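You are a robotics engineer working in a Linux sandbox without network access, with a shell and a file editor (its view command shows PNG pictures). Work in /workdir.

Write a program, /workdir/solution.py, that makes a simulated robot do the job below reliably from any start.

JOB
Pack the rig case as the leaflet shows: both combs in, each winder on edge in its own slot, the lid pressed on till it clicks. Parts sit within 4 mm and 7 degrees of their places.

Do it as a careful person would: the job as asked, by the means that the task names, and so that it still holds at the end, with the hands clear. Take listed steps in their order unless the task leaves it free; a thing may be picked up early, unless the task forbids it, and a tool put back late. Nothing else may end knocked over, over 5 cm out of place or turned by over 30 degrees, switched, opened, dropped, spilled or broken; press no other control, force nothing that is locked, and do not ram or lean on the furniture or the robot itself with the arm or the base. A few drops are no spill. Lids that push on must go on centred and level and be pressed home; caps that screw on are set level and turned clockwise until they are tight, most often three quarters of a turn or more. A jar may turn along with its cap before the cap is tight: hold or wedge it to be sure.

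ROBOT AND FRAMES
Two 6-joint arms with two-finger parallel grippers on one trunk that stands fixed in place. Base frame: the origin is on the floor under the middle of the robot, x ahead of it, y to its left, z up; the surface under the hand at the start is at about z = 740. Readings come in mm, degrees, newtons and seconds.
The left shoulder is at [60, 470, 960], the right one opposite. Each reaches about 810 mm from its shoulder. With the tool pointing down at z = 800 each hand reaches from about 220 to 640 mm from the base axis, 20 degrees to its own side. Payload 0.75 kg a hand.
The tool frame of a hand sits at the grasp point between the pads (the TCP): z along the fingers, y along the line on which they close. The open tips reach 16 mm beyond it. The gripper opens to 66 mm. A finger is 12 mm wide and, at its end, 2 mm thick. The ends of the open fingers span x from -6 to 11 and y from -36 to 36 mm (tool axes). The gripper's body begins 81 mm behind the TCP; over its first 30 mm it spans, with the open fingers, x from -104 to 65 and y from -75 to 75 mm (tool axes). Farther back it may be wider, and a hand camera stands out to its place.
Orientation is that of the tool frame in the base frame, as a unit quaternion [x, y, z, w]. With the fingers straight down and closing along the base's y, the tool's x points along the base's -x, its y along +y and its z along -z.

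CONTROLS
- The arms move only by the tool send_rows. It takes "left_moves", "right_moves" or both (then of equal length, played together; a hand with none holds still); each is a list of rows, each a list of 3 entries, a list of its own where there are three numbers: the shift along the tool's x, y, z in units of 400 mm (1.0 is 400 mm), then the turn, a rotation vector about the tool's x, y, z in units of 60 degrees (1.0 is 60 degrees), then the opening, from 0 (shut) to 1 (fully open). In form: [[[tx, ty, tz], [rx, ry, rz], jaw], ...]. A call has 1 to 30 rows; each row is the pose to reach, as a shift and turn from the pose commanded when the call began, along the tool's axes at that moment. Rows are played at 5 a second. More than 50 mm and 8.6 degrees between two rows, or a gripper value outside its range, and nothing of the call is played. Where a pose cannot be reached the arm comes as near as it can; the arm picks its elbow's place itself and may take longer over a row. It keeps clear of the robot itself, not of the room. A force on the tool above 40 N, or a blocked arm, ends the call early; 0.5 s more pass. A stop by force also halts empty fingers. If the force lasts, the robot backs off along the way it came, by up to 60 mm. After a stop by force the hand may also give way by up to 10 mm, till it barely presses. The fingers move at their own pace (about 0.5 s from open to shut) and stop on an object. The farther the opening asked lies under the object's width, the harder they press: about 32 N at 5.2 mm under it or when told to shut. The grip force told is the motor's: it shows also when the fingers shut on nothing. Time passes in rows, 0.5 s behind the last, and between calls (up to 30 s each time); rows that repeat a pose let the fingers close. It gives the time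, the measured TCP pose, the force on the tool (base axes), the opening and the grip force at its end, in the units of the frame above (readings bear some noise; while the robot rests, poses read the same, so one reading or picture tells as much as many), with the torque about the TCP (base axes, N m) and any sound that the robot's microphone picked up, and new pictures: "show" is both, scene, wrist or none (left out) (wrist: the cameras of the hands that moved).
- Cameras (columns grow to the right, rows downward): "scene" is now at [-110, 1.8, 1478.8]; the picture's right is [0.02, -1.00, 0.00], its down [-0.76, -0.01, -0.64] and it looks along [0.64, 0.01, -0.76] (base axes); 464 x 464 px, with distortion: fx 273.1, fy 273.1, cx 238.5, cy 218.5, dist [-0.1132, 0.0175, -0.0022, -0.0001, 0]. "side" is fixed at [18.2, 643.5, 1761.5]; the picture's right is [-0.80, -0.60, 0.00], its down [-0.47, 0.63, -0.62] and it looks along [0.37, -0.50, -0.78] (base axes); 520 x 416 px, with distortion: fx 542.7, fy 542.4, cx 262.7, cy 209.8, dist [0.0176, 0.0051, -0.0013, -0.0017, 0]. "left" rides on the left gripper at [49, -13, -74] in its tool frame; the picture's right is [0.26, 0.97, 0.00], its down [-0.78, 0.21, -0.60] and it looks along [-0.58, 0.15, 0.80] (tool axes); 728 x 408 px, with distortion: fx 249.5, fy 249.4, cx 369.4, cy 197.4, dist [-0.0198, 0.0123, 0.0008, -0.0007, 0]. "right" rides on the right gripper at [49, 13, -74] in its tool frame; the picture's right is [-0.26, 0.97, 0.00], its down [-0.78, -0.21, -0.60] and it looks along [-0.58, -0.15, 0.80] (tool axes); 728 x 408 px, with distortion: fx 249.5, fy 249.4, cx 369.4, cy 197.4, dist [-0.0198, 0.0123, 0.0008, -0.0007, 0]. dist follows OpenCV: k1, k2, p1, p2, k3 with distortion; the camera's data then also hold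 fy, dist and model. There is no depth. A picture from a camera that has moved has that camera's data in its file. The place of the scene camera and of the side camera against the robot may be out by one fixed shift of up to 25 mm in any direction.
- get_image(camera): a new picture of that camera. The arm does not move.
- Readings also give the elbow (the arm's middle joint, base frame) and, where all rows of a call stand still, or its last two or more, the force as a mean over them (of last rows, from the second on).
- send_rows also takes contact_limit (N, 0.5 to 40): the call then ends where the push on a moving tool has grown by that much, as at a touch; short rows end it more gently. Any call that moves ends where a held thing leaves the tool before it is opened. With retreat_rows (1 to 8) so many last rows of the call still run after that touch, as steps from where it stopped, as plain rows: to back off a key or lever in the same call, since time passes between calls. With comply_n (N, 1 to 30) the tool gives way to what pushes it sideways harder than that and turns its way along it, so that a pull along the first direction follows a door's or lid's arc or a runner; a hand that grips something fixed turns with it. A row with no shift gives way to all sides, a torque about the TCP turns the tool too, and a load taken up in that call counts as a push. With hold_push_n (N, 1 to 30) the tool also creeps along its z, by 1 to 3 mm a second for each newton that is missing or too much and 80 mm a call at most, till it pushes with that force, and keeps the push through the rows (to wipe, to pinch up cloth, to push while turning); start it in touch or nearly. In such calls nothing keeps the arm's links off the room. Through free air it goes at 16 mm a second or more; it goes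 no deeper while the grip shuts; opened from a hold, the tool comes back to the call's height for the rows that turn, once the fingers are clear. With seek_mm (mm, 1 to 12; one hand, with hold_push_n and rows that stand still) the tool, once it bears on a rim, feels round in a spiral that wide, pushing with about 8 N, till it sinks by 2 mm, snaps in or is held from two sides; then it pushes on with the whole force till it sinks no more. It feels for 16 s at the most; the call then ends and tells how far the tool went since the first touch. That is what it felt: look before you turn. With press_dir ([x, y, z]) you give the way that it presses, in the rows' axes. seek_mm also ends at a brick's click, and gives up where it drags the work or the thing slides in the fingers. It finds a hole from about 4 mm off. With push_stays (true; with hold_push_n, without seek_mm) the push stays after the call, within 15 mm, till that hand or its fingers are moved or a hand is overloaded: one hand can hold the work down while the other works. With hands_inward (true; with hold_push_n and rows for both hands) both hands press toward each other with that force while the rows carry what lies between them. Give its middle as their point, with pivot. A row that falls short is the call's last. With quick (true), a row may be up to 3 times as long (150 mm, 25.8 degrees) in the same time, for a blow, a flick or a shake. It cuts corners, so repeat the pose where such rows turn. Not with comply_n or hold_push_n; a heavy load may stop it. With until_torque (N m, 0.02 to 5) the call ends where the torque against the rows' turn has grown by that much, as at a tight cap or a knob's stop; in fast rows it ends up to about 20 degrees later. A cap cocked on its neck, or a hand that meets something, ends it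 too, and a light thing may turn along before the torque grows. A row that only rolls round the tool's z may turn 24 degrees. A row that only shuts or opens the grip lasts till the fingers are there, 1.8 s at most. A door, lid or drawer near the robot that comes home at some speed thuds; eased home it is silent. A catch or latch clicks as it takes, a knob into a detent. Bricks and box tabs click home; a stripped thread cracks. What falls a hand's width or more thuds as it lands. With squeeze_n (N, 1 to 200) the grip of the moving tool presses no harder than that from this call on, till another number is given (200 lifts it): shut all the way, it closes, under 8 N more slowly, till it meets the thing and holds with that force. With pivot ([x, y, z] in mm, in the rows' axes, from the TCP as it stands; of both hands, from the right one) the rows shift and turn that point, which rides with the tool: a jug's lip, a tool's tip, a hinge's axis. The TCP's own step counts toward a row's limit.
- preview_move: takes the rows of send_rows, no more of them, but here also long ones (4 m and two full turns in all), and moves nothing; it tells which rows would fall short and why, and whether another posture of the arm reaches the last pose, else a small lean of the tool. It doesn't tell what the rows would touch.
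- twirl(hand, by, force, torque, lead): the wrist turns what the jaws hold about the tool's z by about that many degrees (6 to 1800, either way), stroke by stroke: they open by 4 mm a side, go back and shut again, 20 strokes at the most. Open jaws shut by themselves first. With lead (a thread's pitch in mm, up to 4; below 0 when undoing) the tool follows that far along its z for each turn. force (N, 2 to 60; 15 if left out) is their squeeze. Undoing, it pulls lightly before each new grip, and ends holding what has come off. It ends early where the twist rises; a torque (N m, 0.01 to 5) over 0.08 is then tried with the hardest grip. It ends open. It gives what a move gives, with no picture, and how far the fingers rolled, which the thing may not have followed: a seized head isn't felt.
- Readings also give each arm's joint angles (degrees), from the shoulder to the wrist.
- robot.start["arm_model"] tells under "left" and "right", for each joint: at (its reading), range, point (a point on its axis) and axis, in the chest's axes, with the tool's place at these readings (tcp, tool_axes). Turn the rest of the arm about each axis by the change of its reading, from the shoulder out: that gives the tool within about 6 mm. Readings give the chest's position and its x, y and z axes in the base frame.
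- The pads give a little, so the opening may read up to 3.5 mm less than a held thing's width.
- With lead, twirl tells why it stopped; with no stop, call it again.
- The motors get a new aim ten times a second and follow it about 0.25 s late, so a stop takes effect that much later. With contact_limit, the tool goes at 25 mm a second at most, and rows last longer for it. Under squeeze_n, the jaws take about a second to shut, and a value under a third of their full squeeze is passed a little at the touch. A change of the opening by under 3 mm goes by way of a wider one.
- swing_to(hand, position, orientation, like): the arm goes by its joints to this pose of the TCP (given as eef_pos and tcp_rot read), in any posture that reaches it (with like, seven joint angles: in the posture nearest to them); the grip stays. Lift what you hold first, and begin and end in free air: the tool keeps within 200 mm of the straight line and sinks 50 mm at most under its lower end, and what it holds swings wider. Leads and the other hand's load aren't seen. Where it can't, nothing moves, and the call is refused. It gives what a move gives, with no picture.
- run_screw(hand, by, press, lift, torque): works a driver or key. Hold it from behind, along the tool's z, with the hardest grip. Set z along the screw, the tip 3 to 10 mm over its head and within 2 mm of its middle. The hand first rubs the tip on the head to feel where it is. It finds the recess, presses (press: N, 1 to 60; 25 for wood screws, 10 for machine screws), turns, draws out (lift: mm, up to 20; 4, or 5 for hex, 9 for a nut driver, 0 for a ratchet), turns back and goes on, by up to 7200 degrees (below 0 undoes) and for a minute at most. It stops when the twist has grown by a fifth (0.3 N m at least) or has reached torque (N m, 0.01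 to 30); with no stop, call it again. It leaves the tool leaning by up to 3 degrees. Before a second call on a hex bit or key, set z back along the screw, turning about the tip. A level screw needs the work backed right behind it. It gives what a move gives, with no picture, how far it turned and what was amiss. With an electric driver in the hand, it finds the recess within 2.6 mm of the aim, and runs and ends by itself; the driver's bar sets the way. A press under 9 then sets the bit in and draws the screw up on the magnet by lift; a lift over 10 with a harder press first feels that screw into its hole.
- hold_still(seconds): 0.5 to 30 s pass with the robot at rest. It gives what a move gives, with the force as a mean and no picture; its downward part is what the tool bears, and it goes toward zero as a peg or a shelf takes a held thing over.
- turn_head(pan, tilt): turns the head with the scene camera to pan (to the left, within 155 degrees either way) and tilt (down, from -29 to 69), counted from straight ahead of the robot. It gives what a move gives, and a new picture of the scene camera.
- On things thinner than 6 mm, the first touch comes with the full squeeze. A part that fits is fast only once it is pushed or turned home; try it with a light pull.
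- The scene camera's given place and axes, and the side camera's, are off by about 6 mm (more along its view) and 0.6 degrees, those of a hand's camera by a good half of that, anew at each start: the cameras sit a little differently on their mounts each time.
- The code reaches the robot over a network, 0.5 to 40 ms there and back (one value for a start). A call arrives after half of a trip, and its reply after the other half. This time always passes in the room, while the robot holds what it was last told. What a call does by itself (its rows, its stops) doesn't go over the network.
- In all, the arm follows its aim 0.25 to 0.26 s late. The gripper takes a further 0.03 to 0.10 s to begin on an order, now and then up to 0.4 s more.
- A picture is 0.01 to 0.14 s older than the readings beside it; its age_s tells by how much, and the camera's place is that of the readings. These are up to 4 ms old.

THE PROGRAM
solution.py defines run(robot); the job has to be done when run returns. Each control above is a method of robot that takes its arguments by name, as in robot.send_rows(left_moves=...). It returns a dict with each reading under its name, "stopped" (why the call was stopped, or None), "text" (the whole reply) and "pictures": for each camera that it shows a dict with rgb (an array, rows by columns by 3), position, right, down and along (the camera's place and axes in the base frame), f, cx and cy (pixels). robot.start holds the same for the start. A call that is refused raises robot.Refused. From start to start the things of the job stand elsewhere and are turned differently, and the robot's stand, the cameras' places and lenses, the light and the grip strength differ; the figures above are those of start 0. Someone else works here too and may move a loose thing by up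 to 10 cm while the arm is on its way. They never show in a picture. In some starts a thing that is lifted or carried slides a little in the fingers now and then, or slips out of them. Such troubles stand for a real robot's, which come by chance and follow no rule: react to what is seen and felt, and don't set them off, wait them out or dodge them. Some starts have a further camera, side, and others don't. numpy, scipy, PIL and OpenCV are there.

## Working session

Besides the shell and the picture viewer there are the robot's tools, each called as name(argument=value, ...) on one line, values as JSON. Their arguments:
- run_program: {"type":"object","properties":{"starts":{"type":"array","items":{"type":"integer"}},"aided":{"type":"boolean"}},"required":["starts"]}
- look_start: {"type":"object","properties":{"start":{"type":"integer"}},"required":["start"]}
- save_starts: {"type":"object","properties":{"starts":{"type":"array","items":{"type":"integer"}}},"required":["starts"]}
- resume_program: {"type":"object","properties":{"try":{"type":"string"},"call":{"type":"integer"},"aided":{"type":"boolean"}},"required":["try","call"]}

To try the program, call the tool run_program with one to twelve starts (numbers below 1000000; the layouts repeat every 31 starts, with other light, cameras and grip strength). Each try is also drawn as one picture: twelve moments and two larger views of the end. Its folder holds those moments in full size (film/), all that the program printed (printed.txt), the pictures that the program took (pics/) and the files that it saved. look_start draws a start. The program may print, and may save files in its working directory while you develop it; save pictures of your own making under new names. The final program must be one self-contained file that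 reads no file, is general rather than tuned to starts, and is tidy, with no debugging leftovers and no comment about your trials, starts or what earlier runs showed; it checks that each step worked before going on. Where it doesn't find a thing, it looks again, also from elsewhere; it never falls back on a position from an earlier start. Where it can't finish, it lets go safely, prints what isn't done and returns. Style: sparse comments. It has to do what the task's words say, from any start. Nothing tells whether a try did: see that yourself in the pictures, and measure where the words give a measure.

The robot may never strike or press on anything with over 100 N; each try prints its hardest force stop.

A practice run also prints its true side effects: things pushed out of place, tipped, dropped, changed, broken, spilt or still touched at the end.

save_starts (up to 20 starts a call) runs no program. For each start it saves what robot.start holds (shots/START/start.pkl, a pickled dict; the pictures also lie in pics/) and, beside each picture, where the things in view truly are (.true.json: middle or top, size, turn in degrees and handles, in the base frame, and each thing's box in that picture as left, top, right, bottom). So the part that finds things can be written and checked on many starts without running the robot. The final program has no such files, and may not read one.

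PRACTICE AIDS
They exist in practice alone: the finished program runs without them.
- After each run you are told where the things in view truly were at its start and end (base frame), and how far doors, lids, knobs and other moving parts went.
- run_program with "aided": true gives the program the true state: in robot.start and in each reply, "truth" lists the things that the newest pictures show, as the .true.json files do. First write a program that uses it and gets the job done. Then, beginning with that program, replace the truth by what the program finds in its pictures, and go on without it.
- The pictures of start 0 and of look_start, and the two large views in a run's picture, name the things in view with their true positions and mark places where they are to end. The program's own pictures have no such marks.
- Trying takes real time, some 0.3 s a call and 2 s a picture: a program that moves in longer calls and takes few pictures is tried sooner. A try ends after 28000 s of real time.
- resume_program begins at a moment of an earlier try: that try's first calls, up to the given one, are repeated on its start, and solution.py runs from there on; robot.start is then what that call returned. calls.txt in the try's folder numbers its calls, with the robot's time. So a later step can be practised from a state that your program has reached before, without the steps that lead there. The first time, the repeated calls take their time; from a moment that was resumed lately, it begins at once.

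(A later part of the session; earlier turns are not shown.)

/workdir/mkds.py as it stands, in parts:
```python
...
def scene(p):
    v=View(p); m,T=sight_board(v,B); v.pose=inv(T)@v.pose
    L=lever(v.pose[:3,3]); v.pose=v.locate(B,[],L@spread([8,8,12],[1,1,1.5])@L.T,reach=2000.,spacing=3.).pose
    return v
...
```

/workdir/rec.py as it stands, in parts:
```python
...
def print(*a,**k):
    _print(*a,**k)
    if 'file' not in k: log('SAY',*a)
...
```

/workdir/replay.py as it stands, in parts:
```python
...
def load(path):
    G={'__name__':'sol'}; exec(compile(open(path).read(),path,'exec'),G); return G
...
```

```bash
cd /workdir && cat src/g_find.py src/c_fingers.py; cat rec.py; cat pt.sh plantest.py
```

```text
# ---------------------------------------------------------------- finding things

def sight_board(view, bodies):
    """Matches a plan of the board to a picture laid flat; gives the board's pose and the match."""
    level, step, size = TABLE_HEIGHT + BOARD_THICKNESS, 6, 261
    origin = np.array([500., 0, level])
    ground = np.c_[(lattice((0, 0), (size - 1, size - 1), 1) - size // 2) * step, np.zeros(size * size)]
    flat = cv2.remap(view.features, view.project(ground + origin).reshape(size, size, 2).astype(np.float32), None,
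                     cv2.INTER_LINEAR, borderMode=cv2.BORDER_REPLICATE)
    corner, eye = np.array([-210., -414, 0]), 5000 * EZ
    points = np.c_[lattice(corner[:2], (162, 414), step), np.zeros(63 * 139)]
    plan = LOOKS[cast(eye, unit(points - eye), bodies)[1]].reshape(63, 139, 3)
    gain, best = np.float32([1, 1.5, 1.5]), (-1, None)
    for yaw in range(-60, 61, 2):
        turned = cv2.warpAffine(flat.clip([3.5, -.1, -.1], [6, .3, .6]).astype(np.float32),
                                cv2.getRotationMatrix2D((size // 2, size // 2), -yaw, 1), (size, size),
                                borderMode=cv2.BORDER_REPLICATE)
        _, match, _, (column, row) = cv2.minMaxLoc(cv2.matchTemplate(turned * gain, plan * gain, cv2.TM_CCOEFF_NORMED))
        if match > best[0]:
            best = match, pose(origin) @ turn(EZ, yaw) @ pose(ground[row * size + column] - corner)
    return best


class Chart:
    """A picture laid flat just above the board; for each paint a cell is unknown (0), without it (1) or with it (2)."""

    STEP, LEVEL = 2, 10.
    GRID = np.stack(np.meshgrid(np.arange(-320., 380, STEP), np.arange(-540., 580, STEP), LEVEL, indexing='ij'), -1)[:, :, 0]

    def __init__(self, view):
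        self.view, self.eye = view, view.pose[:3, 3]
        pixels = view.project(self.GRID)
        clear = view.sees(self.GRID) & (unit(self.eye - self.GRID)[..., 2] > .5)
        looks = cv2.remap(view.features, pixels.astype(np.float32), None, cv2.INTER_LINEAR)
        x, y = self.GRID[..., 0], self.GRID[..., 1]
        board = (abs(x + 25) < 160) & (abs(y) < 390)
        bare = clear & board & ((abs(x) > 85) | (abs(y) > 130)) & (norm(looks[..., 1:]) < .25)
        looks -= np.median(looks[bare], 0) if bare.sum() > 200 else LOOKS[PAINT['board']]
        masks = colour_masks(looks)
        known = clear & ~np.any(list(masks.values()), 0)
        pale, light = norm(looks[..., 1:]) < .18, np.where(clear, looks[..., 0], 1)
        masks['comb'] = pale & (light > .14) & (cv2.morphologyEx(light, cv2.MORPH_TOPHAT, np.ones((21, 21))) > .22)
        masks['paper'] = pale & ~board
        self.cells = {}
        for paint, mask in masks.items():
            mask = cv2.morphologyEx((mask & clear).astype(np.uint8), cv2.MORPH_OPEN, disc(1))
            mask = cv2.morphologyEx(mask, cv2.MORPH_CLOSE, disc(5 if paint == 'comb' else 3))
            self.cells[paint] = np.where(mask, 2, known).astype(np.uint8)

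    def blobs(self, paint):
        count, labels, stats, _ = cv2.connectedComponentsWithStats(self.cells[paint] // 2)
        return [self.GRID[labels == k] for k in range(1, count) if stats[k, cv2.CC_STAT_AREA] > 60]

    def at_height(self, points, z):
        return self.eye + (points - self.eye) * (z - self.eye[2]) / np.minimum(points[..., 2:] - self.eye[2], -10)

    def outline(self, corners):
        return (self.at_height(corners, self.LEVEL) - self.GRID[0, 0])[:, :2] / self.STEP

    def erase(self, paint, corners):
        hull = cv2.convexHull(np.round(self.outline(corners))[:, ::-1].astype(np.int32))
        cv2.polylines(self.cells[paint], [hull], True, 0, 3)
        cv2.fillConvexPoly(self.cells[paint], hull, 0)

    def tally(self, paint, corners):
        """Counts the cells of each kind in the rim around a convex body's outline, and within it."""
        outline = self.outline(corners)
        (top, left), (bottom, right) = np.maximum([outline.min(0) - 7, outline.max(0) + 9], 0).astype(int)
        window = self.cells[paint][top:bottom, left:right]
        if not window.size:
            return np.zeros((2, 3))
        zones = np.zeros(window.shape, np.uint8)
        hull = cv2.convexHull(((outline - (top, left))[:, ::-1] * 8).astype(np.int32))
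        cv2.polylines(zones, [hull], True, 3, 13, shift=3)
        cv2.fillConvexPoly(zones, hull, 6, shift=3)
        return np.bincount((zones + window).ravel(), minlength=9).reshape(3, 3)[1:]


def overlap(charts, paint, corners):
    """How well a convex body's outlines agree with the patches of its paint, 0 to 1."""
    rim, within = sum(chart.tally(paint, corners) for chart in charts)
    return within[2] / (within @ [.03, 1, 1] + rim[2] + 10)


def fit_outline(charts, paint, corners, T, scales):
    """Moves a convex body, by about `scales` (a twist), till its outlines agree best."""
    free = np.diag(scales)[np.flatnonzero(scales)]
    result = optimize.minimize(lambda z: .002 * z @ z - overlap(charts, paint, apply(nudged(T, z @ free), corners)),
                               np.zeros(len(free)), method='Nelder-Mead',
                               options=dict(initial_simplex=np.eye(len(free) + 1, len(free), -1), xatol=.1, fatol=.005))
    return -result.fun, nudged(T, result.x @ free)


def guesses(charts, thing, terrain):
    """The poses in which the part could have made the patches of its colour, by places, the likeliest first."""
    found, seeds = [], []
    for chart in charts:
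        for blob in chart.blobs(thing.colour):
            _, sizes, axes = np.linalg.svd(blob - blob.mean(0), full_matrices=False)
            spare = sizes[0] * np.sqrt(3 / len(blob)) - thing.patch[:, 0].max()
            for middle in [blob.mean(0) + k * spare * axes[0] for k in (SIDES if spare > 35 else [0])]:
                if all(norm(middle - other) > 18 or abs(axes[0] @ axis) < .95 for other, axis in seeds):
                    seeds.append((middle, axes[0]))
                    found += stances(charts, chart, thing, terrain, middle, axes[0])
    places, scales = [], np.r_[5, 5, 4, np.array([7, 7, 5]) * DEG]
    found.sort(key=lambda guess: -guess[0])
    while found and len(places) < 4:
        here = [guess for guess in found if apart(guess[1], found[0][1])[0] < 25]
        found = [guess for guess in found if apart(guess[1], here[0][1])[0] >= 25]
        firsts = {abs(T[2, 2]) > .5: (T, near) for _, T, near in reversed(here)}
        scores, poses = zip(*(fit_outline(near, thing.colour, thing.patch, T, scales) for T, near in firsts.values()))
        places.append((max(scores), poses))
    return [poses for score, poses in sorted(places, key=lambda place: -place[0]) if score > .35]


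def stances(charts, chart, thing, terrain, middle, direction):
    around = middle + lattice((-30, -30, 0), (30, 30, 0))
    near = [other for other in charts if other is chart or other.tally(thing.colour, around)[1, 1:].sum() > 300]
    for roll in (0, 90) if thing.kind != 'lid' else (0,):
        T = turn(EZ, heading(direction)) @ turn(EX, roll)
        hull = apply(T, thing.hull)
        T[:3, 3] = chart.at_height(middle, np.median(terrain.height(middle + hull)) - hull[:, 2].min())
        yield *fit_outline(near, thing.colour, thing.patch, T, [10, 10, 0, 0, 0, 10 * DEG]), near


def overview(cell):
    """Looks at the whole board with the head's camera; gives the chart and the base's pose as seen from there."""
    for arm in cell.arms:
        cell.park(arm)
    for pan, tilt in ((0, 48), (-25, 52), (25, 52), (0, 35)):
        view = View(cell.call(cell.robot.turn_head, pan=pan, tilt=tilt)['pictures']['scene'], 2000., 1.7)
        camera, fixed = view.pose, cell.bodies()[:2]
        view.pose = inv(sight_board(view, fixed)[1]) @ camera
        L = lever(view.pose[:3, 3])
        fit = view.locate(fixed, cell.bodies()[2:], L @ spread([8, 8, 12], [1, 1, 1.5]) @ L.T)
        if fit.share > .5 and fit.matched > 300:
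            view.pose, board = fit.pose, camera @ inv(fit.pose)
            board = pose((*board[:2, 3], TABLE_HEIGHT + BOARD_THICKNESS)) @ turn(EZ, rotvec(board)[2] / DEG)
            return Chart(view), inv(board)
    raise Setback('the kit board is not in sight')


def find_leaflet(cell, chart):
    """Places the leaflet by its white sheet."""
    corners, found = apply(SHEET_LEAN, lattice(*SHEET.extent)), [(.6, None)]
    for blob in chart.blobs('paper'):
        front = blob[blob[:, 0] <= np.percentile(blob[:, 0], 40)]
        foot = chart.at_height(np.r_[np.percentile(front[:, 0], 12), np.median(front, 0)[1:]], -BOARD_THICKNESS)
        found.append(fit_outline([chart], 'paper', corners, pose(foot), [20, 20, 0, 0, 0, 10 * DEG]))
    foot = max(found, key=lambda guess: guess[0])[1]
    if foot is None:
        raise Setback('the leaflet is not in sight')
    fit = chart.view.track((SHEET, foot @ SHEET_LEAN), cell.bodies(), spread([6, 6, .5], [.2, .5, 2], foot))
    cell.leaflet = leaflet_shape(), fit.pose @ inv(SHEET_LEAN)


def read_stripes(view, sheet):
    """The colours of the stripes in the leaflet's picture from above, nearest first; None if one is not clear."""
    order = {}
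    for kind, (a, b) in STRIPES.items():
        stripes = lattice((0, a, -5), (0, b, 5), 1) + np.outer(FIRST_STRIPE + STRIPE_PITCH * np.arange(5), EZ)[:, None]
        pixels = view.project(apply(sheet, stripes))
        masks = colour_masks(1.5 * cv2.remap(view.features, pixels.astype(np.float32), None, cv2.INTER_LINEAR))
        votes = np.transpose([(masks[colour] & view.shows(pixels)).mean(1) for colour in COLOURS])
        order[kind] = [COLOURS[k] for k in votes.argmax(1)]
        if len(set(order[kind])) < 5 or (votes.max(1) < .6 * votes.sum(1) + .02).any():
            return None
    return order


def read_leaflet(cell):
    sheet, spent = cell.leaflet[1] @ SHEET_LEAN, []
    panel = apply(sheet, (0, np.mean(list(STRIPES.values())), FIRST_STRIPE + 2 * STRIPE_PITCH))
    for distance in (230, 190, 270, 170):
        view = cell.inspect(panel, distance, cell.arms, spent, unit(EZ - sheet[:3, 0] * 2))
        spent.append(view.pose[:3, 3])
        order = read_stripes(view, view.track((SHEET, sheet), cell.bodies(), spread([6, 6, .5], [.2, .5, 2])).pose)
        note('leaflet %s' % order)
        if order:
            return order
    raise Setback('the leaflet cannot be read')


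def closeness(view, thing, T):
    """About how many pixels a picture gives a millimetre of the part, less as more of it is hidden."""
    return view.sees(apply(T, thing.patch)).mean() ** 2 * view.focal[0] / norm(T[:3, 3] - view.pose[:3, 3])


def seen_closely(charts, thing, T):
    return any(closeness(chart.view, thing, T) > .6 for chart in charts)


def prove(cell, charts, thing, T):
    """Fits a guess to the edges in the closest pictures; gives how well it agrees (0 to 1), on how much, and the pose."""
    charts = sorted(charts, key=lambda chart: -closeness(chart.view, thing, T))[:3]
    cov, matched, shown = spread([4, 3, 3], [2 if thing.kind == 'lid' else 9, 3, 2], T), 0, 10
    for chart in charts + charts[:1]:
        fit = chart.view.track((thing.shape, T), cell.bodies(thing), cov)
        matched, shown = matched + fit.matched, shown + fit.shown
        if fit.share > .5:
            T, cov = fit.pose, fit.cov + spread(.4, .4)
    return matched / shown * overlap(charts, thing.colour, apply(T, thing.patch)) ** .5, matched, T


def identify(cell, charts, thing, poses):
    """The best of these poses, if any is good; a comb's outline does not tell which way its teeth point."""
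    poses = [T for T in poses if seen_closely(charts, thing, T)]
    score, _, T = max([(0, 0, None)] + [prove(cell, charts, thing, T) for T in poses], key=lambda proof: proof[0])
    if thing.kind == 'comb' and score > .2:
        score, _, T = max((prove(cell, charts, thing, T @ turn(EX, roll)) for roll in range(0, 360, 30)),
                          key=lambda proof: proof[0] ** 2 * proof[1])
    note('identify %s %.2f' % (thing.name, score))
    return T if score > (.55 if thing.winder else .45) else None


def search(cell, charts, thing):
    """Looks for a part wherever its colour shows, and then all over the board."""
    terrain, visited = Terrain(cell.bodies(cell.lid)), []
    known = [apply(twin.pose, twin.patch) for twin in cell.things if twin.pose is not None and twin.colour == thing.colour]
    known.append(apply(cell.leaflet[1] @ SHEET_LEAN, lattice(*SHEET.extent)))
    for _ in range(14):
        for chart, corners in itertools.product(charts, known):
            chart.erase(thing.colour, corners)
        guessed = guesses(charts, thing, terrain)
        if visited or guessed and seen_closely(charts, thing, guessed[0][0]):
            thing.pose = identify(cell, charts, thing, sum(guessed, ()))
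        places = [(poses[0][:3, 3], 2) for poses in guessed] + [(p, 1) for p in lattice((-150, -330, 0), (90, 330, 0), 240)]
        places = [p for p, looks in places if sum(norm(p - q) < 50 for q in visited) < looks]
        if thing.pose is not None or not places:
            return
        visited.append(places[0])
        with contextlib.suppress(Setback):
            charts.append(Chart(cell.inspect(places[0], 210, cell.arms, [chart.eye for chart in charts])))


def strike_missing(cell, chart, *sure):
    """Forgets the loose parts that the chart shows not to be where they were; tells if there were any."""
    missing = []
    for thing in cell.things:
        if thing.pose is not None and not thing.packed and thing not in sure:
            _, without, painted = chart.tally(thing.colour, apply(thing.pose, thing.patch))[1]
            if without > 1.5 * painted + 30:
                note('missing %s %d %d' % (thing.name, without, painted))
                missing.append(thing)
                thing.pose = None
    return bool(missing)


def take_stock(cell, charts=None):
    """Finds the parts whose place is not known; larger ones first, as they hide smaller twins."""
    charts = charts or [overview(cell)[0]]
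    strike_missing(cell, charts[0])
    for thing in sorted(cell.things, key=lambda thing: -thing.half[0]):
        if thing.pose is None:
            search(cell, charts, thing)
            thing.check_seat()


def audit(cell, things):
    """Looks at these parts, from several sides if need be; tells whether they all sit in their places."""
    spent, doubtful = [], list(things)
    for suspect in things:
        for distance in (170, 150, 190):
            if suspect in doubtful:
                view = cell.inspect(suspect.home[:3, 3], distance, cell.arms, spent, unit(EZ - EX))
                spent = spent[-2:] + [view.pose[:3, 3]]
                cell.follow_case(view)
                doubtful = [t for t in doubtful if not (closeness(view, t, t.home) > .7 and cell.confirm(view, t))]
        if suspect in doubtful:
            if not cell.follow(view, suspect, spread([3, 3, 4], 4)):
                suspect.pose = None
            suspect.check_seat()
    return all(thing.packed for thing in things)


# ---------------------------------------------------------------- the gripper

TIP = np.array([3., 0, 15.6])
PAD = TIP - 5 * EZ
WIDE = 66.
DOWN = turn(EY, 180)
HOUSINGS = [((-38, 38), (-75, 75), (-110, -81)), ((-34, 34), (-34, 34), (-235, -110)),
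            ((-110, -34), (-24, 24), (-155, -108)), ((38, 57), (-24, 24), (-90, -69)),
            ((57, 66), (-24, 24), (-92, -81))]


def finger_edges(width):
    """The outline of both fingers as their own camera sees it, in the tool's frame."""
    points, along, change = [], [], []
    back, front = np.array([-1.75, width / 2 - .06, 15.55]), np.array([7.86, width / 2 - .06, 15.5])
    inner, outer, thick = np.array([-.356, .098, -1]), np.array([.206, .421, -1]), 2.7 * EY
    for side in SIDES:
        for a, b, n in ((back + 55 * inner, back + 3 * inner, 30),
                        (.85 * back + .15 * front, .15 * back + .85 * front, 8),
                        (front + thick + 2 * outer, front + thick + 26 * outer, 20)):
            points.append(np.linspace(a, b, n) * [1, side, 1])
            along.append(np.tile(unit(b - a) * [1, side, 1], (n, 1)))
            change.append(np.tile(side * EX, (n, 1)))
    return Edges(np.vstack(points), np.vstack(along), np.vstack(change))


def finger_hulls(width):
    """Convex pieces that cover the fingers; each row is a level z with its x and y spans."""
    blade = [(15.8, -2, 8.2, 0, 2.9), (-55, -27, 23, 6.8, 32.5)]
    knuckle = [(-22, 0, 16, 4, 18), (-42, 0, 26, 6, 26), (-55, 0, 27, 7.5, 29), (-80, -29, 22, 8.6, 34)]
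    return [np.array([(x, side * (width / 2 + y), z) for z, *s in piece for x in s[:2] for y in s[2:]])
            for piece in (blade, knuckle) for side in SIDES]


def finger_points(width):
    shares = np.array([0, .07, .14, .22, .32, .45, .6, .8, 1])[:, None, None]
    return np.vstack([(hull[:4] + shares * (hull[4:] - hull[:4])).reshape(-1, 3) for hull in finger_hulls(width)[:2]])


HOUSING_POINTS = np.vstack([lattice(*np.transpose(spans), (25, 25, 200)) for spans in HOUSINGS])
HAND_CORNERS = np.vstack([lattice(*np.transpose(spans)) for spans in HOUSINGS])


def hand_distance(points, width):
    """How far points in the tool's frame lie from the hand; the housings count as 10 mm larger."""
    fingers = finger_points(width).reshape(2, -1, 4, 3)
    slices = np.concatenate([fingers[:, :-1:2], fingers[:, 2::2]], 2).reshape(-1, 8, 3)
    lo = np.vstack([slices.min(1), np.array(HOUSINGS)[..., 0] - 10])
    hi = np.vstack([slices.max(1), np.array(HOUSINGS)[..., 1] + 10])
    return np.min([norm(points - np.clip(points, a, b)) for a, b in zip(lo, hi)], 0)


import os, pickle, time, traceback
_F=[None]
def log(*a):
    if _F[0] is None: _F[0]=open(os.environ.get('LOGF','log.txt'),'w')
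    with np.printoptions(precision=1,suppress=True,linewidth=200):
        print('[%d %.0fs]'%(Rec.n,Rec.t),*[round(float(x),2) if isinstance(x,(float,np.floating)) else ' '.join(str(x).split()).replace('[ ','[') for x in a],file=_F[0],flush=True)
class Rec:
    n=0;t=0;truth=[];all={};origin=None
    def __init__(s,robot):
        s.r=robot;s.start=robot.start;s.Refused=robot.Refused;s.f=None if type(robot).__name__=='Replay' else open('rec.pkl','wb');s.put('start',{},s.start)
    def put(s,name,kw,r):
        if isinstance(r,dict):
            Rec.t=r.get('t',Rec.t)
            if r.get('pictures'):
                Rec.truth=[t for t in r.get('truth',[]) if 'yaw' in t]
                for t in Rec.truth:
                    if t['name']=='case kit board' and Rec.origin is None: Rec.origin=np.array(t['centre'])+[25,0,2]
                    Rec.all[t['name']+(str(np.round(np.array(t['centre'])/20)) if 'comb' in t['name'] else '')]=t
            r={**r,'pictures':{c:{k:v for k,v in p.items() if k!='rgb'} for c,p in r.get('pictures',{}).items()}}
        if s.f: pickle.dump((name,kw,r),s.f);s.f.flush()
    def __getattr__(s,name):
        def call(**kw):
            Rec.n+=1
            try: r=getattr(s.r,name)(**kw)
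            except s.Refused as e:
                s.put(name,kw,str(e)); log('REFUSED',name,e); raise
            s.put(name,kw,r)
            if r.get('stopped'): log('STOPPED',r['stopped'])
            for k in r:
                if not k.startswith(('left','right','chest','head')) and k not in ('stopped','text','t','truth','pictures','taken'): log('EXTRA',k,r[k])
            return r
        return call
def true_near(thing):
    c=[t for t in Rec.truth if thing.name in t['name']]
    if not c or thing.pose is None or Rec.origin is None: return ''
    t=min(c,key=lambda t:norm(np.array(t['centre'])-Rec.origin-thing.pose[:3,3]))
    yaw=np.arctan2(thing.pose[1,0],thing.pose[0,0])/DEG-t['yaw']-90*(thing.kind=='comb')
    return 'est-true %s yaw %.1f tilt %.1f/%d'%(np.round(thing.pose[:3,3]+Rec.origin-t['centre'],1),(yaw+90)%180-90,np.arccos(np.clip(thing.pose[2,2],-1,1))/DEG,t['tilt'])
def tw(t): return np.r_[t[:3],t[3:]/DEG]
def note(tag,thing=None,goal=None): log('   ',tag,*(['off',tw(gap(goal,thing.pose))] if thing else []))
_print=print
def print(*a,**k):
    _print(*a,**k)
    if 'file' not in k: log('SAY',*a)
def _wrap(owner,name,after):
    f=getattr(owner,name) if not isinstance(owner,dict) else owner[name]
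    def g(*a,**k):
        t=time.process_time(); r=f(*a,**k); _T[name]=_T.get(name,0)+time.process_time()-t; after(r,*a,**k); return r
    if isinstance(owner,dict): owner[name]=g
    else: setattr(owner,name,g)
_T={}
def _keep(r,v,*a,**k): v.last=r; v.fits=getattr(v,'fits',[])+[r]
_wrap(View,'locate',_keep); _wrap(View,'track',_keep)
def _look(v,cell,arm,**k): v.n=Rec.n; log('  look',arm.name,'' if v.located else 'UNLOCATED','' if arm.calibrated else 'mount %.2f'%arm.mount_share,'n',v.last.matched,'share',v.last.share,'corr',tw(gap(v.last.motion@v.last.pose,v.last.pose)),'w',arm.width); HOOK('look',v,cell,arm)
_wrap(Cell,'look',_look)
def _follow(r,cell,v,thing,*a,**k): (thing.packed and norm(v.pose[:3,3]-thing.pose[:3,3])>150 and r) or log('    follow',thing.name,r,v.last.matched,v.last.share,'moved',tw(gap(inv(v.last.motion)@v.last.pose,v.last.pose)),true_near(thing)); HOOK('follow',v,cell,thing)
_wrap(Cell,'follow',_follow)
def _move(r,cell,arm,postures,*a,**k): norm(gap(arm.tool_at(postures[-1]),arm.tool)[:3])>7 and log('      move',arm.name,'err',tw(gap(arm.tool_at(postures[-1]),arm.tool)),'dq*10',(arm.q-postures[-1])/DEG*10,'q',np.round(arm.q/DEG))
_wrap(Cell,'move',_move)
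def _plan(p,cell,thing,giver=None):
    U=turn(EX,-90*p.face)
    log('PLAN',thing.name,'at',thing.pose[:3,3],p.arm.name,p.purpose,'cost',p.cost,'face',p.face,'pad',apply(U@p.held,PAD),'pitch',np.arcsin((U@p.held)[2,0])/DEG,'skew',gap(U@p.held,U@p.grasp)[3:]/DEG,'goal',p.goal[:3,3],'lean',np.arccos(min(1,abs(p.goal[2,2])))/DEG)
_wrap(globals(),'plan_move',_plan)
def HOOK(*a): pass
cv2.setNumThreads(1)
_run=run
def run(robot):
    try: _run(Rec(robot))
    except Exception:
        log(traceback.format_exc()); print('CRASH',traceback.format_exc()[-300:])
    log('cpu',time.process_time(),{k:round(v,1) for k,v in _T.items()})
#!/bin/bash
cd /workdir; export OMP_NUM_THREADS=1
(python3 -u plantest.py "${2:-range(0,16)}" 2>&1 | cat > /tmp/a.txt & python3 -u plantest.py "${3:-range(16,31)}" 2>&1 | cat > /tmp/b.txt; wait); cat /tmp/a.txt /tmp/b.txt | awk -v m=${1:-16} '/==|FAIL|Error/{print} /PLAN/{for(i=1;i<=NF;i++) if($i=="cost" && $(i+1)>m) print}' | sed 's/\[0 0s\] PLAN//; s/ winder//; s/lean.*//' | awk '/==/{h=$0; next} {if(h) print h; h=""; print}'
import os,sys,pickle,json,glob
os.environ['LOGF']='/dev/stdout'
exec(open('/workdir/solution.py').read())
exec(open('/workdir/aid.py').read())
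class R: pass
for s in eval(sys.argv[1]):
    r=R(); r.start=pickle.load(open(f'shots/{s}/start.pkl','rb'))
    Rec.all={}
    for f in glob.glob(f'shots/{s}/pics/*.true.json'):
        for t in json.load(open(f))['things']:
            if 'size' in t: Rec.all[t['name']+(str(t['centre']) if 'comb' in t['name'] else '')]=t
    Rec.origin=np.array(Rec.all['rig case']['centre'])-[0,0,12]
    cell=Cell(r)
    for arm in cell.arms: arm.stand=pose(-Rec.origin)
    try: find_things(cell,None)
    except Exception as e: _print(s,'skip',repr(e)); continue
    give_seats(cell,{'long': ['red', 'yellow', 'blue', 'orange', 'green'], 'short': ['blue', 'green', 'orange', 'red', 'yellow']})
    cell.combs[0].pose, cell.combs[1].pose = sorted((comb.pose for comb in cell.combs), key=lambda T: -T[1, 3])
    _print('==',s,Rec.origin,flush=True)
    for _ in range(13):
        t=next_part(cell,collections.Counter())
        giver=None
        for k in range(6):
            try: p=plan_move(cell,t,giver)
            except Setback as e: _print('FAIL',t.name,t.pose[:3,3],t.pose[:3,0],e,flush=True); break
            t.pose=p.goal
            if giver: giver.load=None
            giver=None
            if p.purpose=='home': break
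            if p.purpose=='pass':
                giver=p.arm; giver.q=giver.joints(p.goal@p.held); giver.width=28; giver.load=t
        t.pose=t.home; t.packed=True
    _,a,T=plan_touch(cell,cell.terrain(),t.pose[:3,3]+[-22,0,0],-50*EZ); _print('PRESS',a.name,np.round(a.joints(T)/DEG),T[2,:3].round(2),flush=True)
```

```bash
cd /workdir && cat src/b_vision.py
```

```text
# ---------------------------------------------------------------- edge fitting

PAINTS = {
    'none': (90, 90, 90), 'table': (175, 140, 100), 'board': (118, 122, 118), 'line': (190, 192, 188),
    'block': (175, 142, 95), 'case': (48, 49, 53), 'rib': (105, 107, 112), 'comb': (205, 205, 200),
    'mat': (84, 85, 89), 'pane': (62, 76, 76), 'paper': (210, 210, 210), 'red': (170, 38, 42), 'orange': (220, 112, 40),
    'yellow': (205, 172, 38), 'green': (48, 128, 58), 'blue': (34, 76, 168),
}
HUES = {'red': (8, 45, .35), 'orange': (48, 71, .52), 'yellow': (75, 108, .4),
        'green': (115, 190, .25), 'blue': (205, 260, .25)}
PAINT = {name: i for i, name in enumerate(PAINTS)}
OPPONENT = np.array([[1 / 3, 1, .5], [1 / 3, -1, .5], [1 / 3, 0, -1]], np.float32)
SIDE_SHADE = -0.45


def features(rgb):
    """Log brightness, red against green, yellow against blue."""
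    return np.log(np.asarray(rgb, np.float32) + 12) @ OPPONENT


LOOKS = features(list(PAINTS.values()))


def colour_masks(looks, slack=0):
    """Which pixels show each colour, given their features relative to grey; with slack, also under glare."""
    hue, purity = np.arctan2(looks[..., 2], looks[..., 1]) / DEG % 360, norm(looks[..., 1:])
    return {colour: (hue > a - 10 * slack) & (hue < b + 10 * slack) & (purity > least * (1 - .55 * slack))
            for colour, (a, b, least) in HUES.items()}


def box(x, y, z, paint):
    return [min(x), min(y), min(z), max(x), max(y), max(z), PAINT[paint]]


class Shape:
    """A rigid set of boxes with points strewn along their edges."""

    def __init__(self, boxes, step=1.5):
        boxes = np.array(boxes, float)
        self.lo, self.hi, self.paint = boxes[:, :3], boxes[:, 3:6], boxes[:, 6].astype(int)
        self.extent, self.panes = np.array([self.lo.min(0), self.hi.max(0)]), self.paint == PAINT['pane']
        rows = []
        for i, size in enumerate(self.hi - self.lo):
            if self.paint[i] == PAINT['table']:
                continue
            for axis, a, b in itertools.product(range(3), (0, 1), (0, 1)):
                pitch = step if size[axis] < 300 else 2 * step
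                n = int(round(size[axis] / pitch))
                part = np.tile(np.r_[np.roll([0., a, b], axis), axis, i, pitch, len(rows)], (n, 1))
                part[:, axis] = (np.arange(n) + .5) / max(n, 1)
                rows.append(part)
        rows = np.vstack(rows)
        fraction, owner = rows[:, :3], rows[:, 4].astype(int)
        self.points = self.lo[owner] + fraction * (self.hi - self.lo)[owner]
        self.along = np.eye(3)[rows[:, 3].astype(int)]
        self.faces = (2 * fraction - 1) * (1 - self.along)
        self.step, self.edge = rows[:, 5], rows[:, 6].astype(int)


def slabs(origin, rays, lo, hi):
    step = 1 / np.where(abs(rays) < 1e-7, 1e-7, rays).astype(np.float32).T[:, :, None]
    a = (lo - origin).astype(np.float32).T[:, None] * step
    b = (hi - origin).astype(np.float32).T[:, None] * step
    enter = np.minimum(a, b)
    near, far = enter.max(0), np.maximum(a, b).min(0)
    return np.where((near <= far) & (far > 0), near, np.inf), enter


def cast(origin, rays, bodies):
    """What each ray meets first among (shape, pose) pairs: distance, paint, body, how far the face looks up."""
    depth, upward = np.full(len(rays), np.inf), np.ones(len(rays))
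    paint, owner = np.zeros(len(rays), int), np.full(len(rays), -1)
    for k, (shape, T) in enumerate(bodies):
        o, d = apply(inv(T), origin), rays @ T[:3, :3]
        i = np.flatnonzero(slabs(o, d, shape.extent[:1], shape.extent[1:])[0][:, 0] < depth)
        if not len(i):
            continue
        near, enter = slabs(o, d[i], shape.lo, shape.hi)
        near[:, shape.panes] = np.inf
        rows, first = np.arange(len(i)), near.argmin(1)
        closer = near[rows, first] < depth[i]
        i, rows, first = i[closer], rows[closer], first[closer]
        depth[i], paint[i], owner[i] = near[rows, first], shape.paint[first], k
        axis = enter[:, rows, first].argmax(0)
        upward[i] = -np.sign(d[i, axis]) * T[2, axis]
    return depth, paint, owner, upward


def panes_crossed(origin, rays, depth, bodies):
    """How many see-through faces tint each ray; the walls of a shell show from its inside only."""
    count = np.zeros(len(rays))
    for shape, T in bodies:
        if shape.panes.any():
            d, lo, hi = rays @ T[:3, :3], shape.lo[shape.panes], shape.hi[shape.panes]
            outward = d[:, :2] @ (lo + hi).T[:2] >= 0
            count += (outward & (slabs(apply(inv(T), origin), d, lo, hi)[0] < depth[:, None])).sum(1)
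    return count


class Edges:
    """Model points with their edge direction and the change of colour expected across the edge."""

    def __init__(self, points, along, change, variance=1.5):
        self.points, self.along, self.change, self.variance = points, along, change, variance
        weight = change * [0.25, 1, 1]
        self.weight = (weight / np.maximum((weight * change).sum(1), 1e-6)[:, None]).astype(np.float32)

    def __len__(self):
        return len(self.points)

    def moved(self, T):
        return Edges(apply(T, self.points), self.along @ T[:3, :3].T, self.change, self.variance)


class Fit:
    def __init__(self, motion, cov, matched=0, shown=0):
        self.motion, self.cov, self.matched, self.shown = motion, cov, matched, shown
        self.share = matched / max(shown, 1)
        self.evidence = matched * self.share ** 2
        self.info, self.pull = np.zeros((6, 6)), np.zeros(6)


class View:
    """One picture with its lens, its camera's pose and the pixels that are not hidden."""

    def __init__(self, picture, reach=480., spacing=4.):
        self.reach, self.spacing = reach, spacing
        self.rgb = np.asarray(picture['rgb'], np.float32)
        self.features = features(cv2.GaussianBlur(self.rgb, (0, 0), 0.7))
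        self.focal = np.array([picture['f'], picture.get('fy', picture['f'])])
        self.centre = np.array([picture['cx'], picture['cy']])
        self.dist = np.array(picture.get('dist', np.zeros(5)), float)
        u, _, vt = np.linalg.svd(np.c_[picture['right'], picture['down'], picture['along']])
        self.pose = pose(picture['position'], u @ vt)
        self.clear = np.zeros(self.rgb.shape[:2], np.uint8)
        self.clear[2:-2, 2:-2] = 1
        looks = self.features[::4, ::4].reshape(-1, 3)
        dull = looks[(norm(looks[:, 1:]) < .22) & (looks[:, 0] > 4.4) & (looks[:, 0] < 5.45)]
        self.features[..., 1:] -= np.median(np.vstack([dull, np.zeros((200, 3))]), 0)[1:].astype(np.float32)

    def project(self, points):
        c = apply(inv(self.pose), points)
        x, y = np.moveaxis(c[..., :2] / np.maximum(c[..., 2:], 1.), -1, 0)
        k1, k2, p1, p2, k3 = self.dist
        r = np.minimum(x * x + y * y, 4)
        gain = 1 + r * (k1 + r * (k2 + r * k3))
        a, b = np.clip(x, -2, 2), np.clip(y, -2, 2)
        bent = [x * gain + 2 * p1 * a * b + p2 * (r + 2 * a * a), y * gain + p1 * (r + 2 * b * b) + 2 * p2 * a * b]
        return np.stack(bent, -1) * self.focal + self.centre

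    def rays(self, pixels):
        flat = (np.asarray(pixels, float).reshape(-1, 1, 2) - self.centre) / self.focal
        xy = cv2.undistortPoints(flat, np.eye(3), self.dist)[:, 0]
        return unit(np.c_[xy, np.ones(len(xy))]) @ self.pose[:3, :3].T

    def on_level(self, pixels, z):
        rays, eye = self.rays(pixels), self.pose[:3, 3]
        return eye + rays * ((z - eye[2]) / np.minimum(rays[:, 2], -1e-3))[:, None]

    def shows(self, pixels):
        h, w = self.clear.shape
        return self.clear[np.clip(pixels[..., 1] + .5, 0, h - 1).astype(int),
                          np.clip(pixels[..., 0] + .5, 0, w - 1).astype(int)] > 0

    def sees(self, points):
        return self.shows(self.project(points)) & ((points - self.pose[:3, 3]) @ self.pose[:3, 2] > 10)

    def hide(self, corners, margin=2):
        """Masks the convex body with these corners."""
        depth = (corners - self.pose[:3, 3]) @ self.pose[:3, 2] - 4
        cuts = [corners[i] + (corners[j] - corners[i]) * depth[i] / (depth[i] - depth[j])
                for i in np.flatnonzero(depth > 0) for j in np.flatnonzero(depth <= 0)]
        if depth.max() > 0:
            hull = cv2.convexHull(np.round(self.project(np.vstack([corners[depth > 0]] + cuts))).astype(np.int32))
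            cv2.fillConvexPoly(self.clear, hull, 0)
            cv2.polylines(self.clear, [hull], True, 0, 2 * margin + 1)

    def across(self, points, along):
        """Pixels, unit normals in the picture and pixels per mm along the edge."""
        pixels = self.project(points)
        tangent = self.project(points + along * .5) - pixels
        return pixels, unit(tangent)[:, ::-1] * [1, -1], 2 * norm(tangent)

    def edges(self, bodies, others, spacing):
        """The edges of the (shape, pose) pairs that should show among the others."""
        eye, found = self.pose[:3, 3], []
        for shape, T in bodies:
            toward, points = apply(inv(T), eye) - shape.points, apply(T, shape.points)
            i = ((shape.faces * toward).max(1) > 0) & (norm(toward) < self.reach) & self.sees(points)
            points, along = points[i], shape.along[i] @ T[:3, :3].T
            pixels, normals, scale = self.across(points, along)
            keep = np.diff(np.cumsum(scale * shape.step[i]) // spacing, prepend=0) > 0
            edge = shape.edge[i][keep]
            found.append([a[keep] for a in (points, along, pixels, normals)] + [np.bincount(edge)[edge]])
        points, along, pixels, normals, in_line = (np.concatenate(a) for a in zip(*found))
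        if not len(points):
            return Edges(points, along, points)
        rays = self.rays(np.vstack([pixels - .6 * normals, pixels + .6 * normals]))
        depth, paint, owner, upward = (a.reshape(2, -1) for a in cast(eye, rays, [*bodies, *others]))
        look = LOOKS[paint].astype(float)
        look[..., 0] += SIDE_SHADE * (1 - np.clip(upward, 0, 1)) * (paint != PAINT['case'])
        own, other = (panes_crossed(eye, rays, depth.ravel(), group).reshape(2, -1) for group in (bodies, others))
        look += (1 - .55 ** (own + other))[..., None] * (LOOKS[PAINT['pane']] - look)
        change = look[1] - look[0]
        off = depth - norm(points - eye)
        slack = 1.5 + .015 * norm(points - eye)
        solid = ((owner < len(bodies)) & (abs(off) < slack)).any(0) & (norm(change) > .25)
        keep = (solid | (own[0] != own[1]) & (norm(change) > .09)) & (off.min(0) > -slack)
        return Edges(points[keep], along[keep], change[keep], 1 + .07 * in_line[keep])

    @staticmethod
    def strip(image, pixels, normals, offsets):
        at = (pixels[:, None] + offsets[..., None] * normals[:, None]).astype(np.float32)
        return cv2.remap(image, at, None, cv2.INTER_LINEAR, borderMode=cv2.BORDER_REPLICATE), at

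    def responses(self, edges, pixels, normals, reach):
        """How much each place across each edge looks like that edge, 0 to 1."""
        strip, at = self.strip(self.features, pixels, normals, np.arange(-reach - 1.5, reach + 2)[None])
        step = strip[:, 3:] - strip[:, :-3]
        response = np.einsum('ntc,nc->nt', step, edges.weight)
        scale = np.array([.5, 1, 1], np.float32)
        agree = response * norm(edges.change * scale)[:, None] / (norm(step * scale) + .01)
        shown = self.shows(at)
        response = np.tanh(np.maximum(response - .06, 0) * 2.2) * np.clip(agree * 2 - .5, 0, 1)
        return response, shown[:, 3:] & shown[:, :-3]

    def sharpen(self, pixels, normals, offsets):
        """The steepest place of the colour step near each offset, to a fraction of a pixel."""
        grid = np.arange(-3, 3.1, .5)
        strip = self.strip(self.rgb, pixels, normals, offsets[:, None] + grid)[0]
        slope = np.einsum('ntc,nc->nt', strip[:, 2:] - strip[:, :-2], strip[:, 9] - strip[:, 3])
        slope = np.maximum(slope - .45 * slope[:, 2:-2].max(1, keepdims=True), 1e-6)
        return offsets + slope @ grid[1:-1] / slope.sum(1)

    def linearise(self, edges, motion, pivot):
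        points = apply(motion, edges.points)
        pixels, normals, _ = self.across(points, edges.along @ motion[:3, :3].T)
        shift = ((self.project(points + .1 * np.eye(3)[:, None]) - pixels) * normals).sum(-1).T * 10
        return pixels, normals, np.c_[shift, np.cross(points - apply(motion, pivot), shift)]

    def search(self, edges, pivot, cov):
        """The twist about the pivot that lays the most edges on their like; an annealed random search."""
        pixels, normals, J = self.linearise(edges, np.eye(4), pivot)
        root = np.linalg.cholesky(cov)
        _, sizes, axes = np.linalg.svd(J @ root / np.sqrt(len(J)), full_matrices=False)
        root = root @ axes.T
        A = (J @ root).T.astype(np.float32)
        reach = int(np.clip(3 * np.percentile(norm(A.T), 90), 6, 110))
        response, shown = self.responses(edges, pixels, normals, reach)
        response = np.where(shown, response, 0).astype(np.float32)
        base = np.arange(len(J)) * (2 * reach + 1)
        random = np.random.default_rng(0)
        z = np.vstack([np.zeros(6), random.normal(size=(2000, 6)) * random.uniform(.4, 1.5, (2000, 1))])
        width = np.clip(.3 * sizes[1], 1.5, 9)
        while True:
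            size = 2 * int(round(width * .75)) + 1
            soft = ndimage.uniform_filter1d(ndimage.maximum_filter1d(response, size), size)
            soft = np.where(shown, soft, np.maximum(soft, .25))
            soft[:, [0, -1]] = .1
            at = np.clip(z.astype(np.float32) @ A + (reach + .5), 0, 2 * reach).astype(np.int32)
            score = soft.ravel()[at + base].mean(1) - (z * z).sum(1) * max(.003, .5 / len(J))
            best = z[np.argsort(-score)[:30]]
            if width <= 1.5:
                return root @ best[0]
            jitter = random.normal(size=(750, 6)) * np.minimum(.5, .45 * width / np.maximum(sizes, 1e-6))
            z = np.vstack([best, np.repeat(best, 25, 0) + jitter])
            width *= .7

    def match(self, edges, pixels, normals, width):
        reach = int(2 * width + 1)
        response, shown = self.responses(edges, pixels, normals, reach)
        grid = np.arange(-reach, reach + 1)
        peaks = response * shown * (response >= ndimage.maximum_filter1d(response, 3))
        peaks[:, [0, -1]] = 0
        k = (peaks * np.exp(-.5 * (grid / (1.3 * width)) ** 2)).argmax(1)
        strength = peaks[np.arange(len(k)), k]
        return self.sharpen(pixels, normals, grid[k]), np.where(strength > .15, strength, 0), shown[:, reach]

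    def fit(self, edges_at, pivot, cov, wide=True):
        """The rigid motion of a model, with prior `cov` about `pivot`, that matches the picture.

        edges_at(motion) gives the model's visible edges after such a motion."""
        twist, prior = np.zeros(6), np.linalg.inv(cov)

        def motion():
            return nudged(pose(pivot), twist) @ pose(-pivot)

        if wide:
            edges = edges_at(motion())
            if len(edges) >= 8:
                twist = self.search(edges, pivot, cov)
        for widths in ((5, 3), (2, 1.4, 1.2)) if wide else ((2.5, 1.6, 1.2),):
            edges, start = edges_at(motion()), motion()
            if len(edges) < 8:
                return Fit(np.eye(4), cov)
            for width in widths:
                pixels, normals, J = self.linearise(edges, motion() @ inv(start), apply(start, pivot))
                offset, strength, shown = self.match(edges, pixels, normals, width)
                step = np.zeros(6)
                for _ in range(4):
                    weight = strength / (1 + ((offset - J @ step) / (.7 * width)) ** 2) ** 2 / edges.variance
                    info = J.T @ (J * weight[:, None])
                    step = np.linalg.solve(info + prior, J.T @ (weight * offset) - prior @ twist)
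                twist = np.r_[twist[:3] + step[:3], rotvec(rot(step[3:]) @ rot(twist[3:]))]
        good = (strength > 0) & (abs(offset - J @ step) < 1.3)
        result = Fit(motion(), np.linalg.inv(info + prior), good.sum(), (shown | good).sum())
        result.info, result.pull = info, (info + prior) @ twist
        result.edges, result.good = edges, good
        return result

    def locate(self, bodies, others, cov, wide=True):
        """Corrects the camera's pose against bodies that stand still."""
        guess = self.pose

        def edges_at(motion):
            self.pose = inv(motion) @ guess
            edges = self.edges(bodies, others, 1.75 * self.spacing)
            self.pose = guess
            return edges.moved(motion)

        result = self.fit(edges_at, guess[:3, 3], cov, wide)
        result.pose = inv(result.motion) @ guess
        return result

    def track(self, body, others, cov, wide=True):
        """Corrects a body's pose."""
        shape, T = body
        result = self.fit(lambda motion: self.edges([(shape, motion @ T)], others, self.spacing), T[:3, 3], cov, wide)
        result.pose = result.motion @ T
        return result

    def slide(self, thing, T, others):
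        """How far along its length a coloured bar lies from T, and the length in mm that still does not agree."""
        lo, hi, eye = thing.patch[0], thing.patch[-1], self.pose[:3, 3]
        origin, marks = apply(inv(T), eye), np.arange(-hi[0] - 30, hi[0] + 30)
        points = apply(T, np.outer(marks, EX) + np.clip(origin, lo + 3.5, hi - 3.5) * [0, 1, 1])
        rays, pixels = unit(points - eye), self.project(points)
        depth, paint, _, _ = cast(eye, rays, others)
        telling = self.sees(points) & (depth > norm(points - eye)) & (paint != PAINT[thing.colour])
        looks = cv2.remap(self.features, pixels[None].astype(np.float32), None, cv2.INTER_LINEAR)[0]
        offsets = np.outer(np.arange(-30, 30.1, .5), EX)
        covered = np.isfinite(slabs(origin, rays @ T[:3, :3], lo + offsets, hi + offsets)[0])
        surely, maybe = (colour_masks(looks, slack)[thing.colour][:, None] for slack in (0, 1))
        wrong = np.where(covered, ~maybe, surely)[telling].sum(0)
        best = np.argmin(wrong + .3 * norm(offsets))
        return offsets[best], wrong[best]
```

```bash
cd /workdir && cat aid.py; python3 - <<'E'
import json,glob,numpy as np
for s in (2,3,6,23,24,26,27,28):
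    al={}
    for f in glob.glob(f'shots/{s}/pics/*.true.json'):
        for t in json.load(open(f))['things']:
            if 'size' in t: al[t['name']+(str(t['centre']) if 'comb' in t['name'] else '')]=t
    o=np.array(al['rig case']['centre'])-[0,0,12]
    print('==',s,o)
    for n,t in al.items():
        if ('winder' in n and t['tilt']>10) or 'leaflet' in n or ('comb' in n and t['tilt']>5): print('   ',n,np.array(t['centre'])-o,t['yaw'],t['tilt'],t['size'])
E
```

```text
def true_pose(t,kind):
    T=pose(np.array(t['centre'])-Rec.origin)@turn(EZ,t['yaw']+90*(kind=='comb'))
    if t['tilt']>25:
        c=[T@turn(EX,s*t['tilt']) for s in SIDES]
    else: c=[T@turn(EY,s*t['tilt']) for s in SIDES]
    return max(c,key=lambda A:A[0,2]*np.sign(T[0,3]))
def find_board(cell):
    view=View(cell.robot.get_image(camera='scene')['pictures']['scene'])
    for arm in cell.arms: arm.stand=pose(-Rec.origin+[7,-6,0])
def find_things(cell,views):
    pool=list(Rec.all.values())[::-1]
    for thing in cell.things:
        t=[t for t in pool if thing.name in t['name']][0]; pool.remove(t)
        thing.pose=true_pose(t,thing.kind)
    t=Rec.all.get('case leaflet',dict(centre=Rec.origin+[280,-30,121],yaw=-90))
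    cell.leaflet=(cell.leaflet[0],pose(np.array(t['centre'])-Rec.origin-[96,0,133])@turn(EZ,t['yaw']+90))
def job(cell):
    for t in cell.combs+cell.winders[3:7]+[cell.lid]:
        pack(cell,t)
== 2 [ 507. -155.  752.]
    slotted comb[311.0, -110.0, 755.0] [-196.   45.    3.] -178.0 38 [30.0, 139.0, 17.0]
    short blue winder [163. 351.  -1.] -116.0 101 [83.0, 10.0, 30.0]
== 3 [507.  45. 752.]
    short green winder [160.  61.  -7.] -97.0 90 [83.0, 10.0, 30.0]
    short yellow winder [-207.  -37.   -7.] -100.0 90 [83.0, 10.0, 30.0]
== 6 [ 507. -105.  752.]
    short blue winder [155. 253.  -7.] 97.0 90 [83.0, 10.0, 30.0]
    short yellow winder [172. 331.  -1.] -135.0 95 [83.0, 10.0, 30.0]
== 23 [507.  -5. 752.]
    long yellow winder [-200.   88.   -7.] -90.0 90 [130.0, 10.0, 30.0]
== 24 [507. -55. 752.]
    long blue winder [-214.  303.   -7.] 103.0 90 [130.0, 10.0, 30.0]
    short blue winder [162. 303.  -7.] 75.0 90 [83.0, 10.0, 30.0]
== 26 [ 507. -155.  752.]
    short blue winder [157. -27.  -7.] 86.0 90 [83.0, 10.0, 30.0]
    short yellow winder [142. 305.  14.] 175.0 16 [83.0, 10.0, 30.0]
== 27 [557.  -5. 752.]
    long orange winder [-213.  269.   -7.] -83.0 90 [130.0, 10.0, 30.0]
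    short red winder [-203.   71.   -7.] 89.0 90 [83.0, 10.0, 30.0]
== 28 [507.  -5. 752.]
    long orange winder [159. 243.  -7.] 94.0 90 [130.0, 10.0, 30.0]
    short orange winder [-210.  205.   -7.] -92.0 90 [83.0, 10.0, 30.0]
```

```bash
cd /workdir && python3 - <<'E'
from PIL import Image
import glob
ims=[]
for s in (2,23,24,26):
    f=sorted(glob.glob(f'shots/{s}/pics/*scene.png'))[0]
    ims.append(Image.open(f).crop((60,90,420,330)).resize((900,600),Image.LANCZOS))
W=Image.new('RGB',(1800,1200))
for i,m in enumerate(ims): W.paste(m,(900*(i%2),600*(i//2)))
W.save('v/a.png')
E
```

```text
(no output)
```

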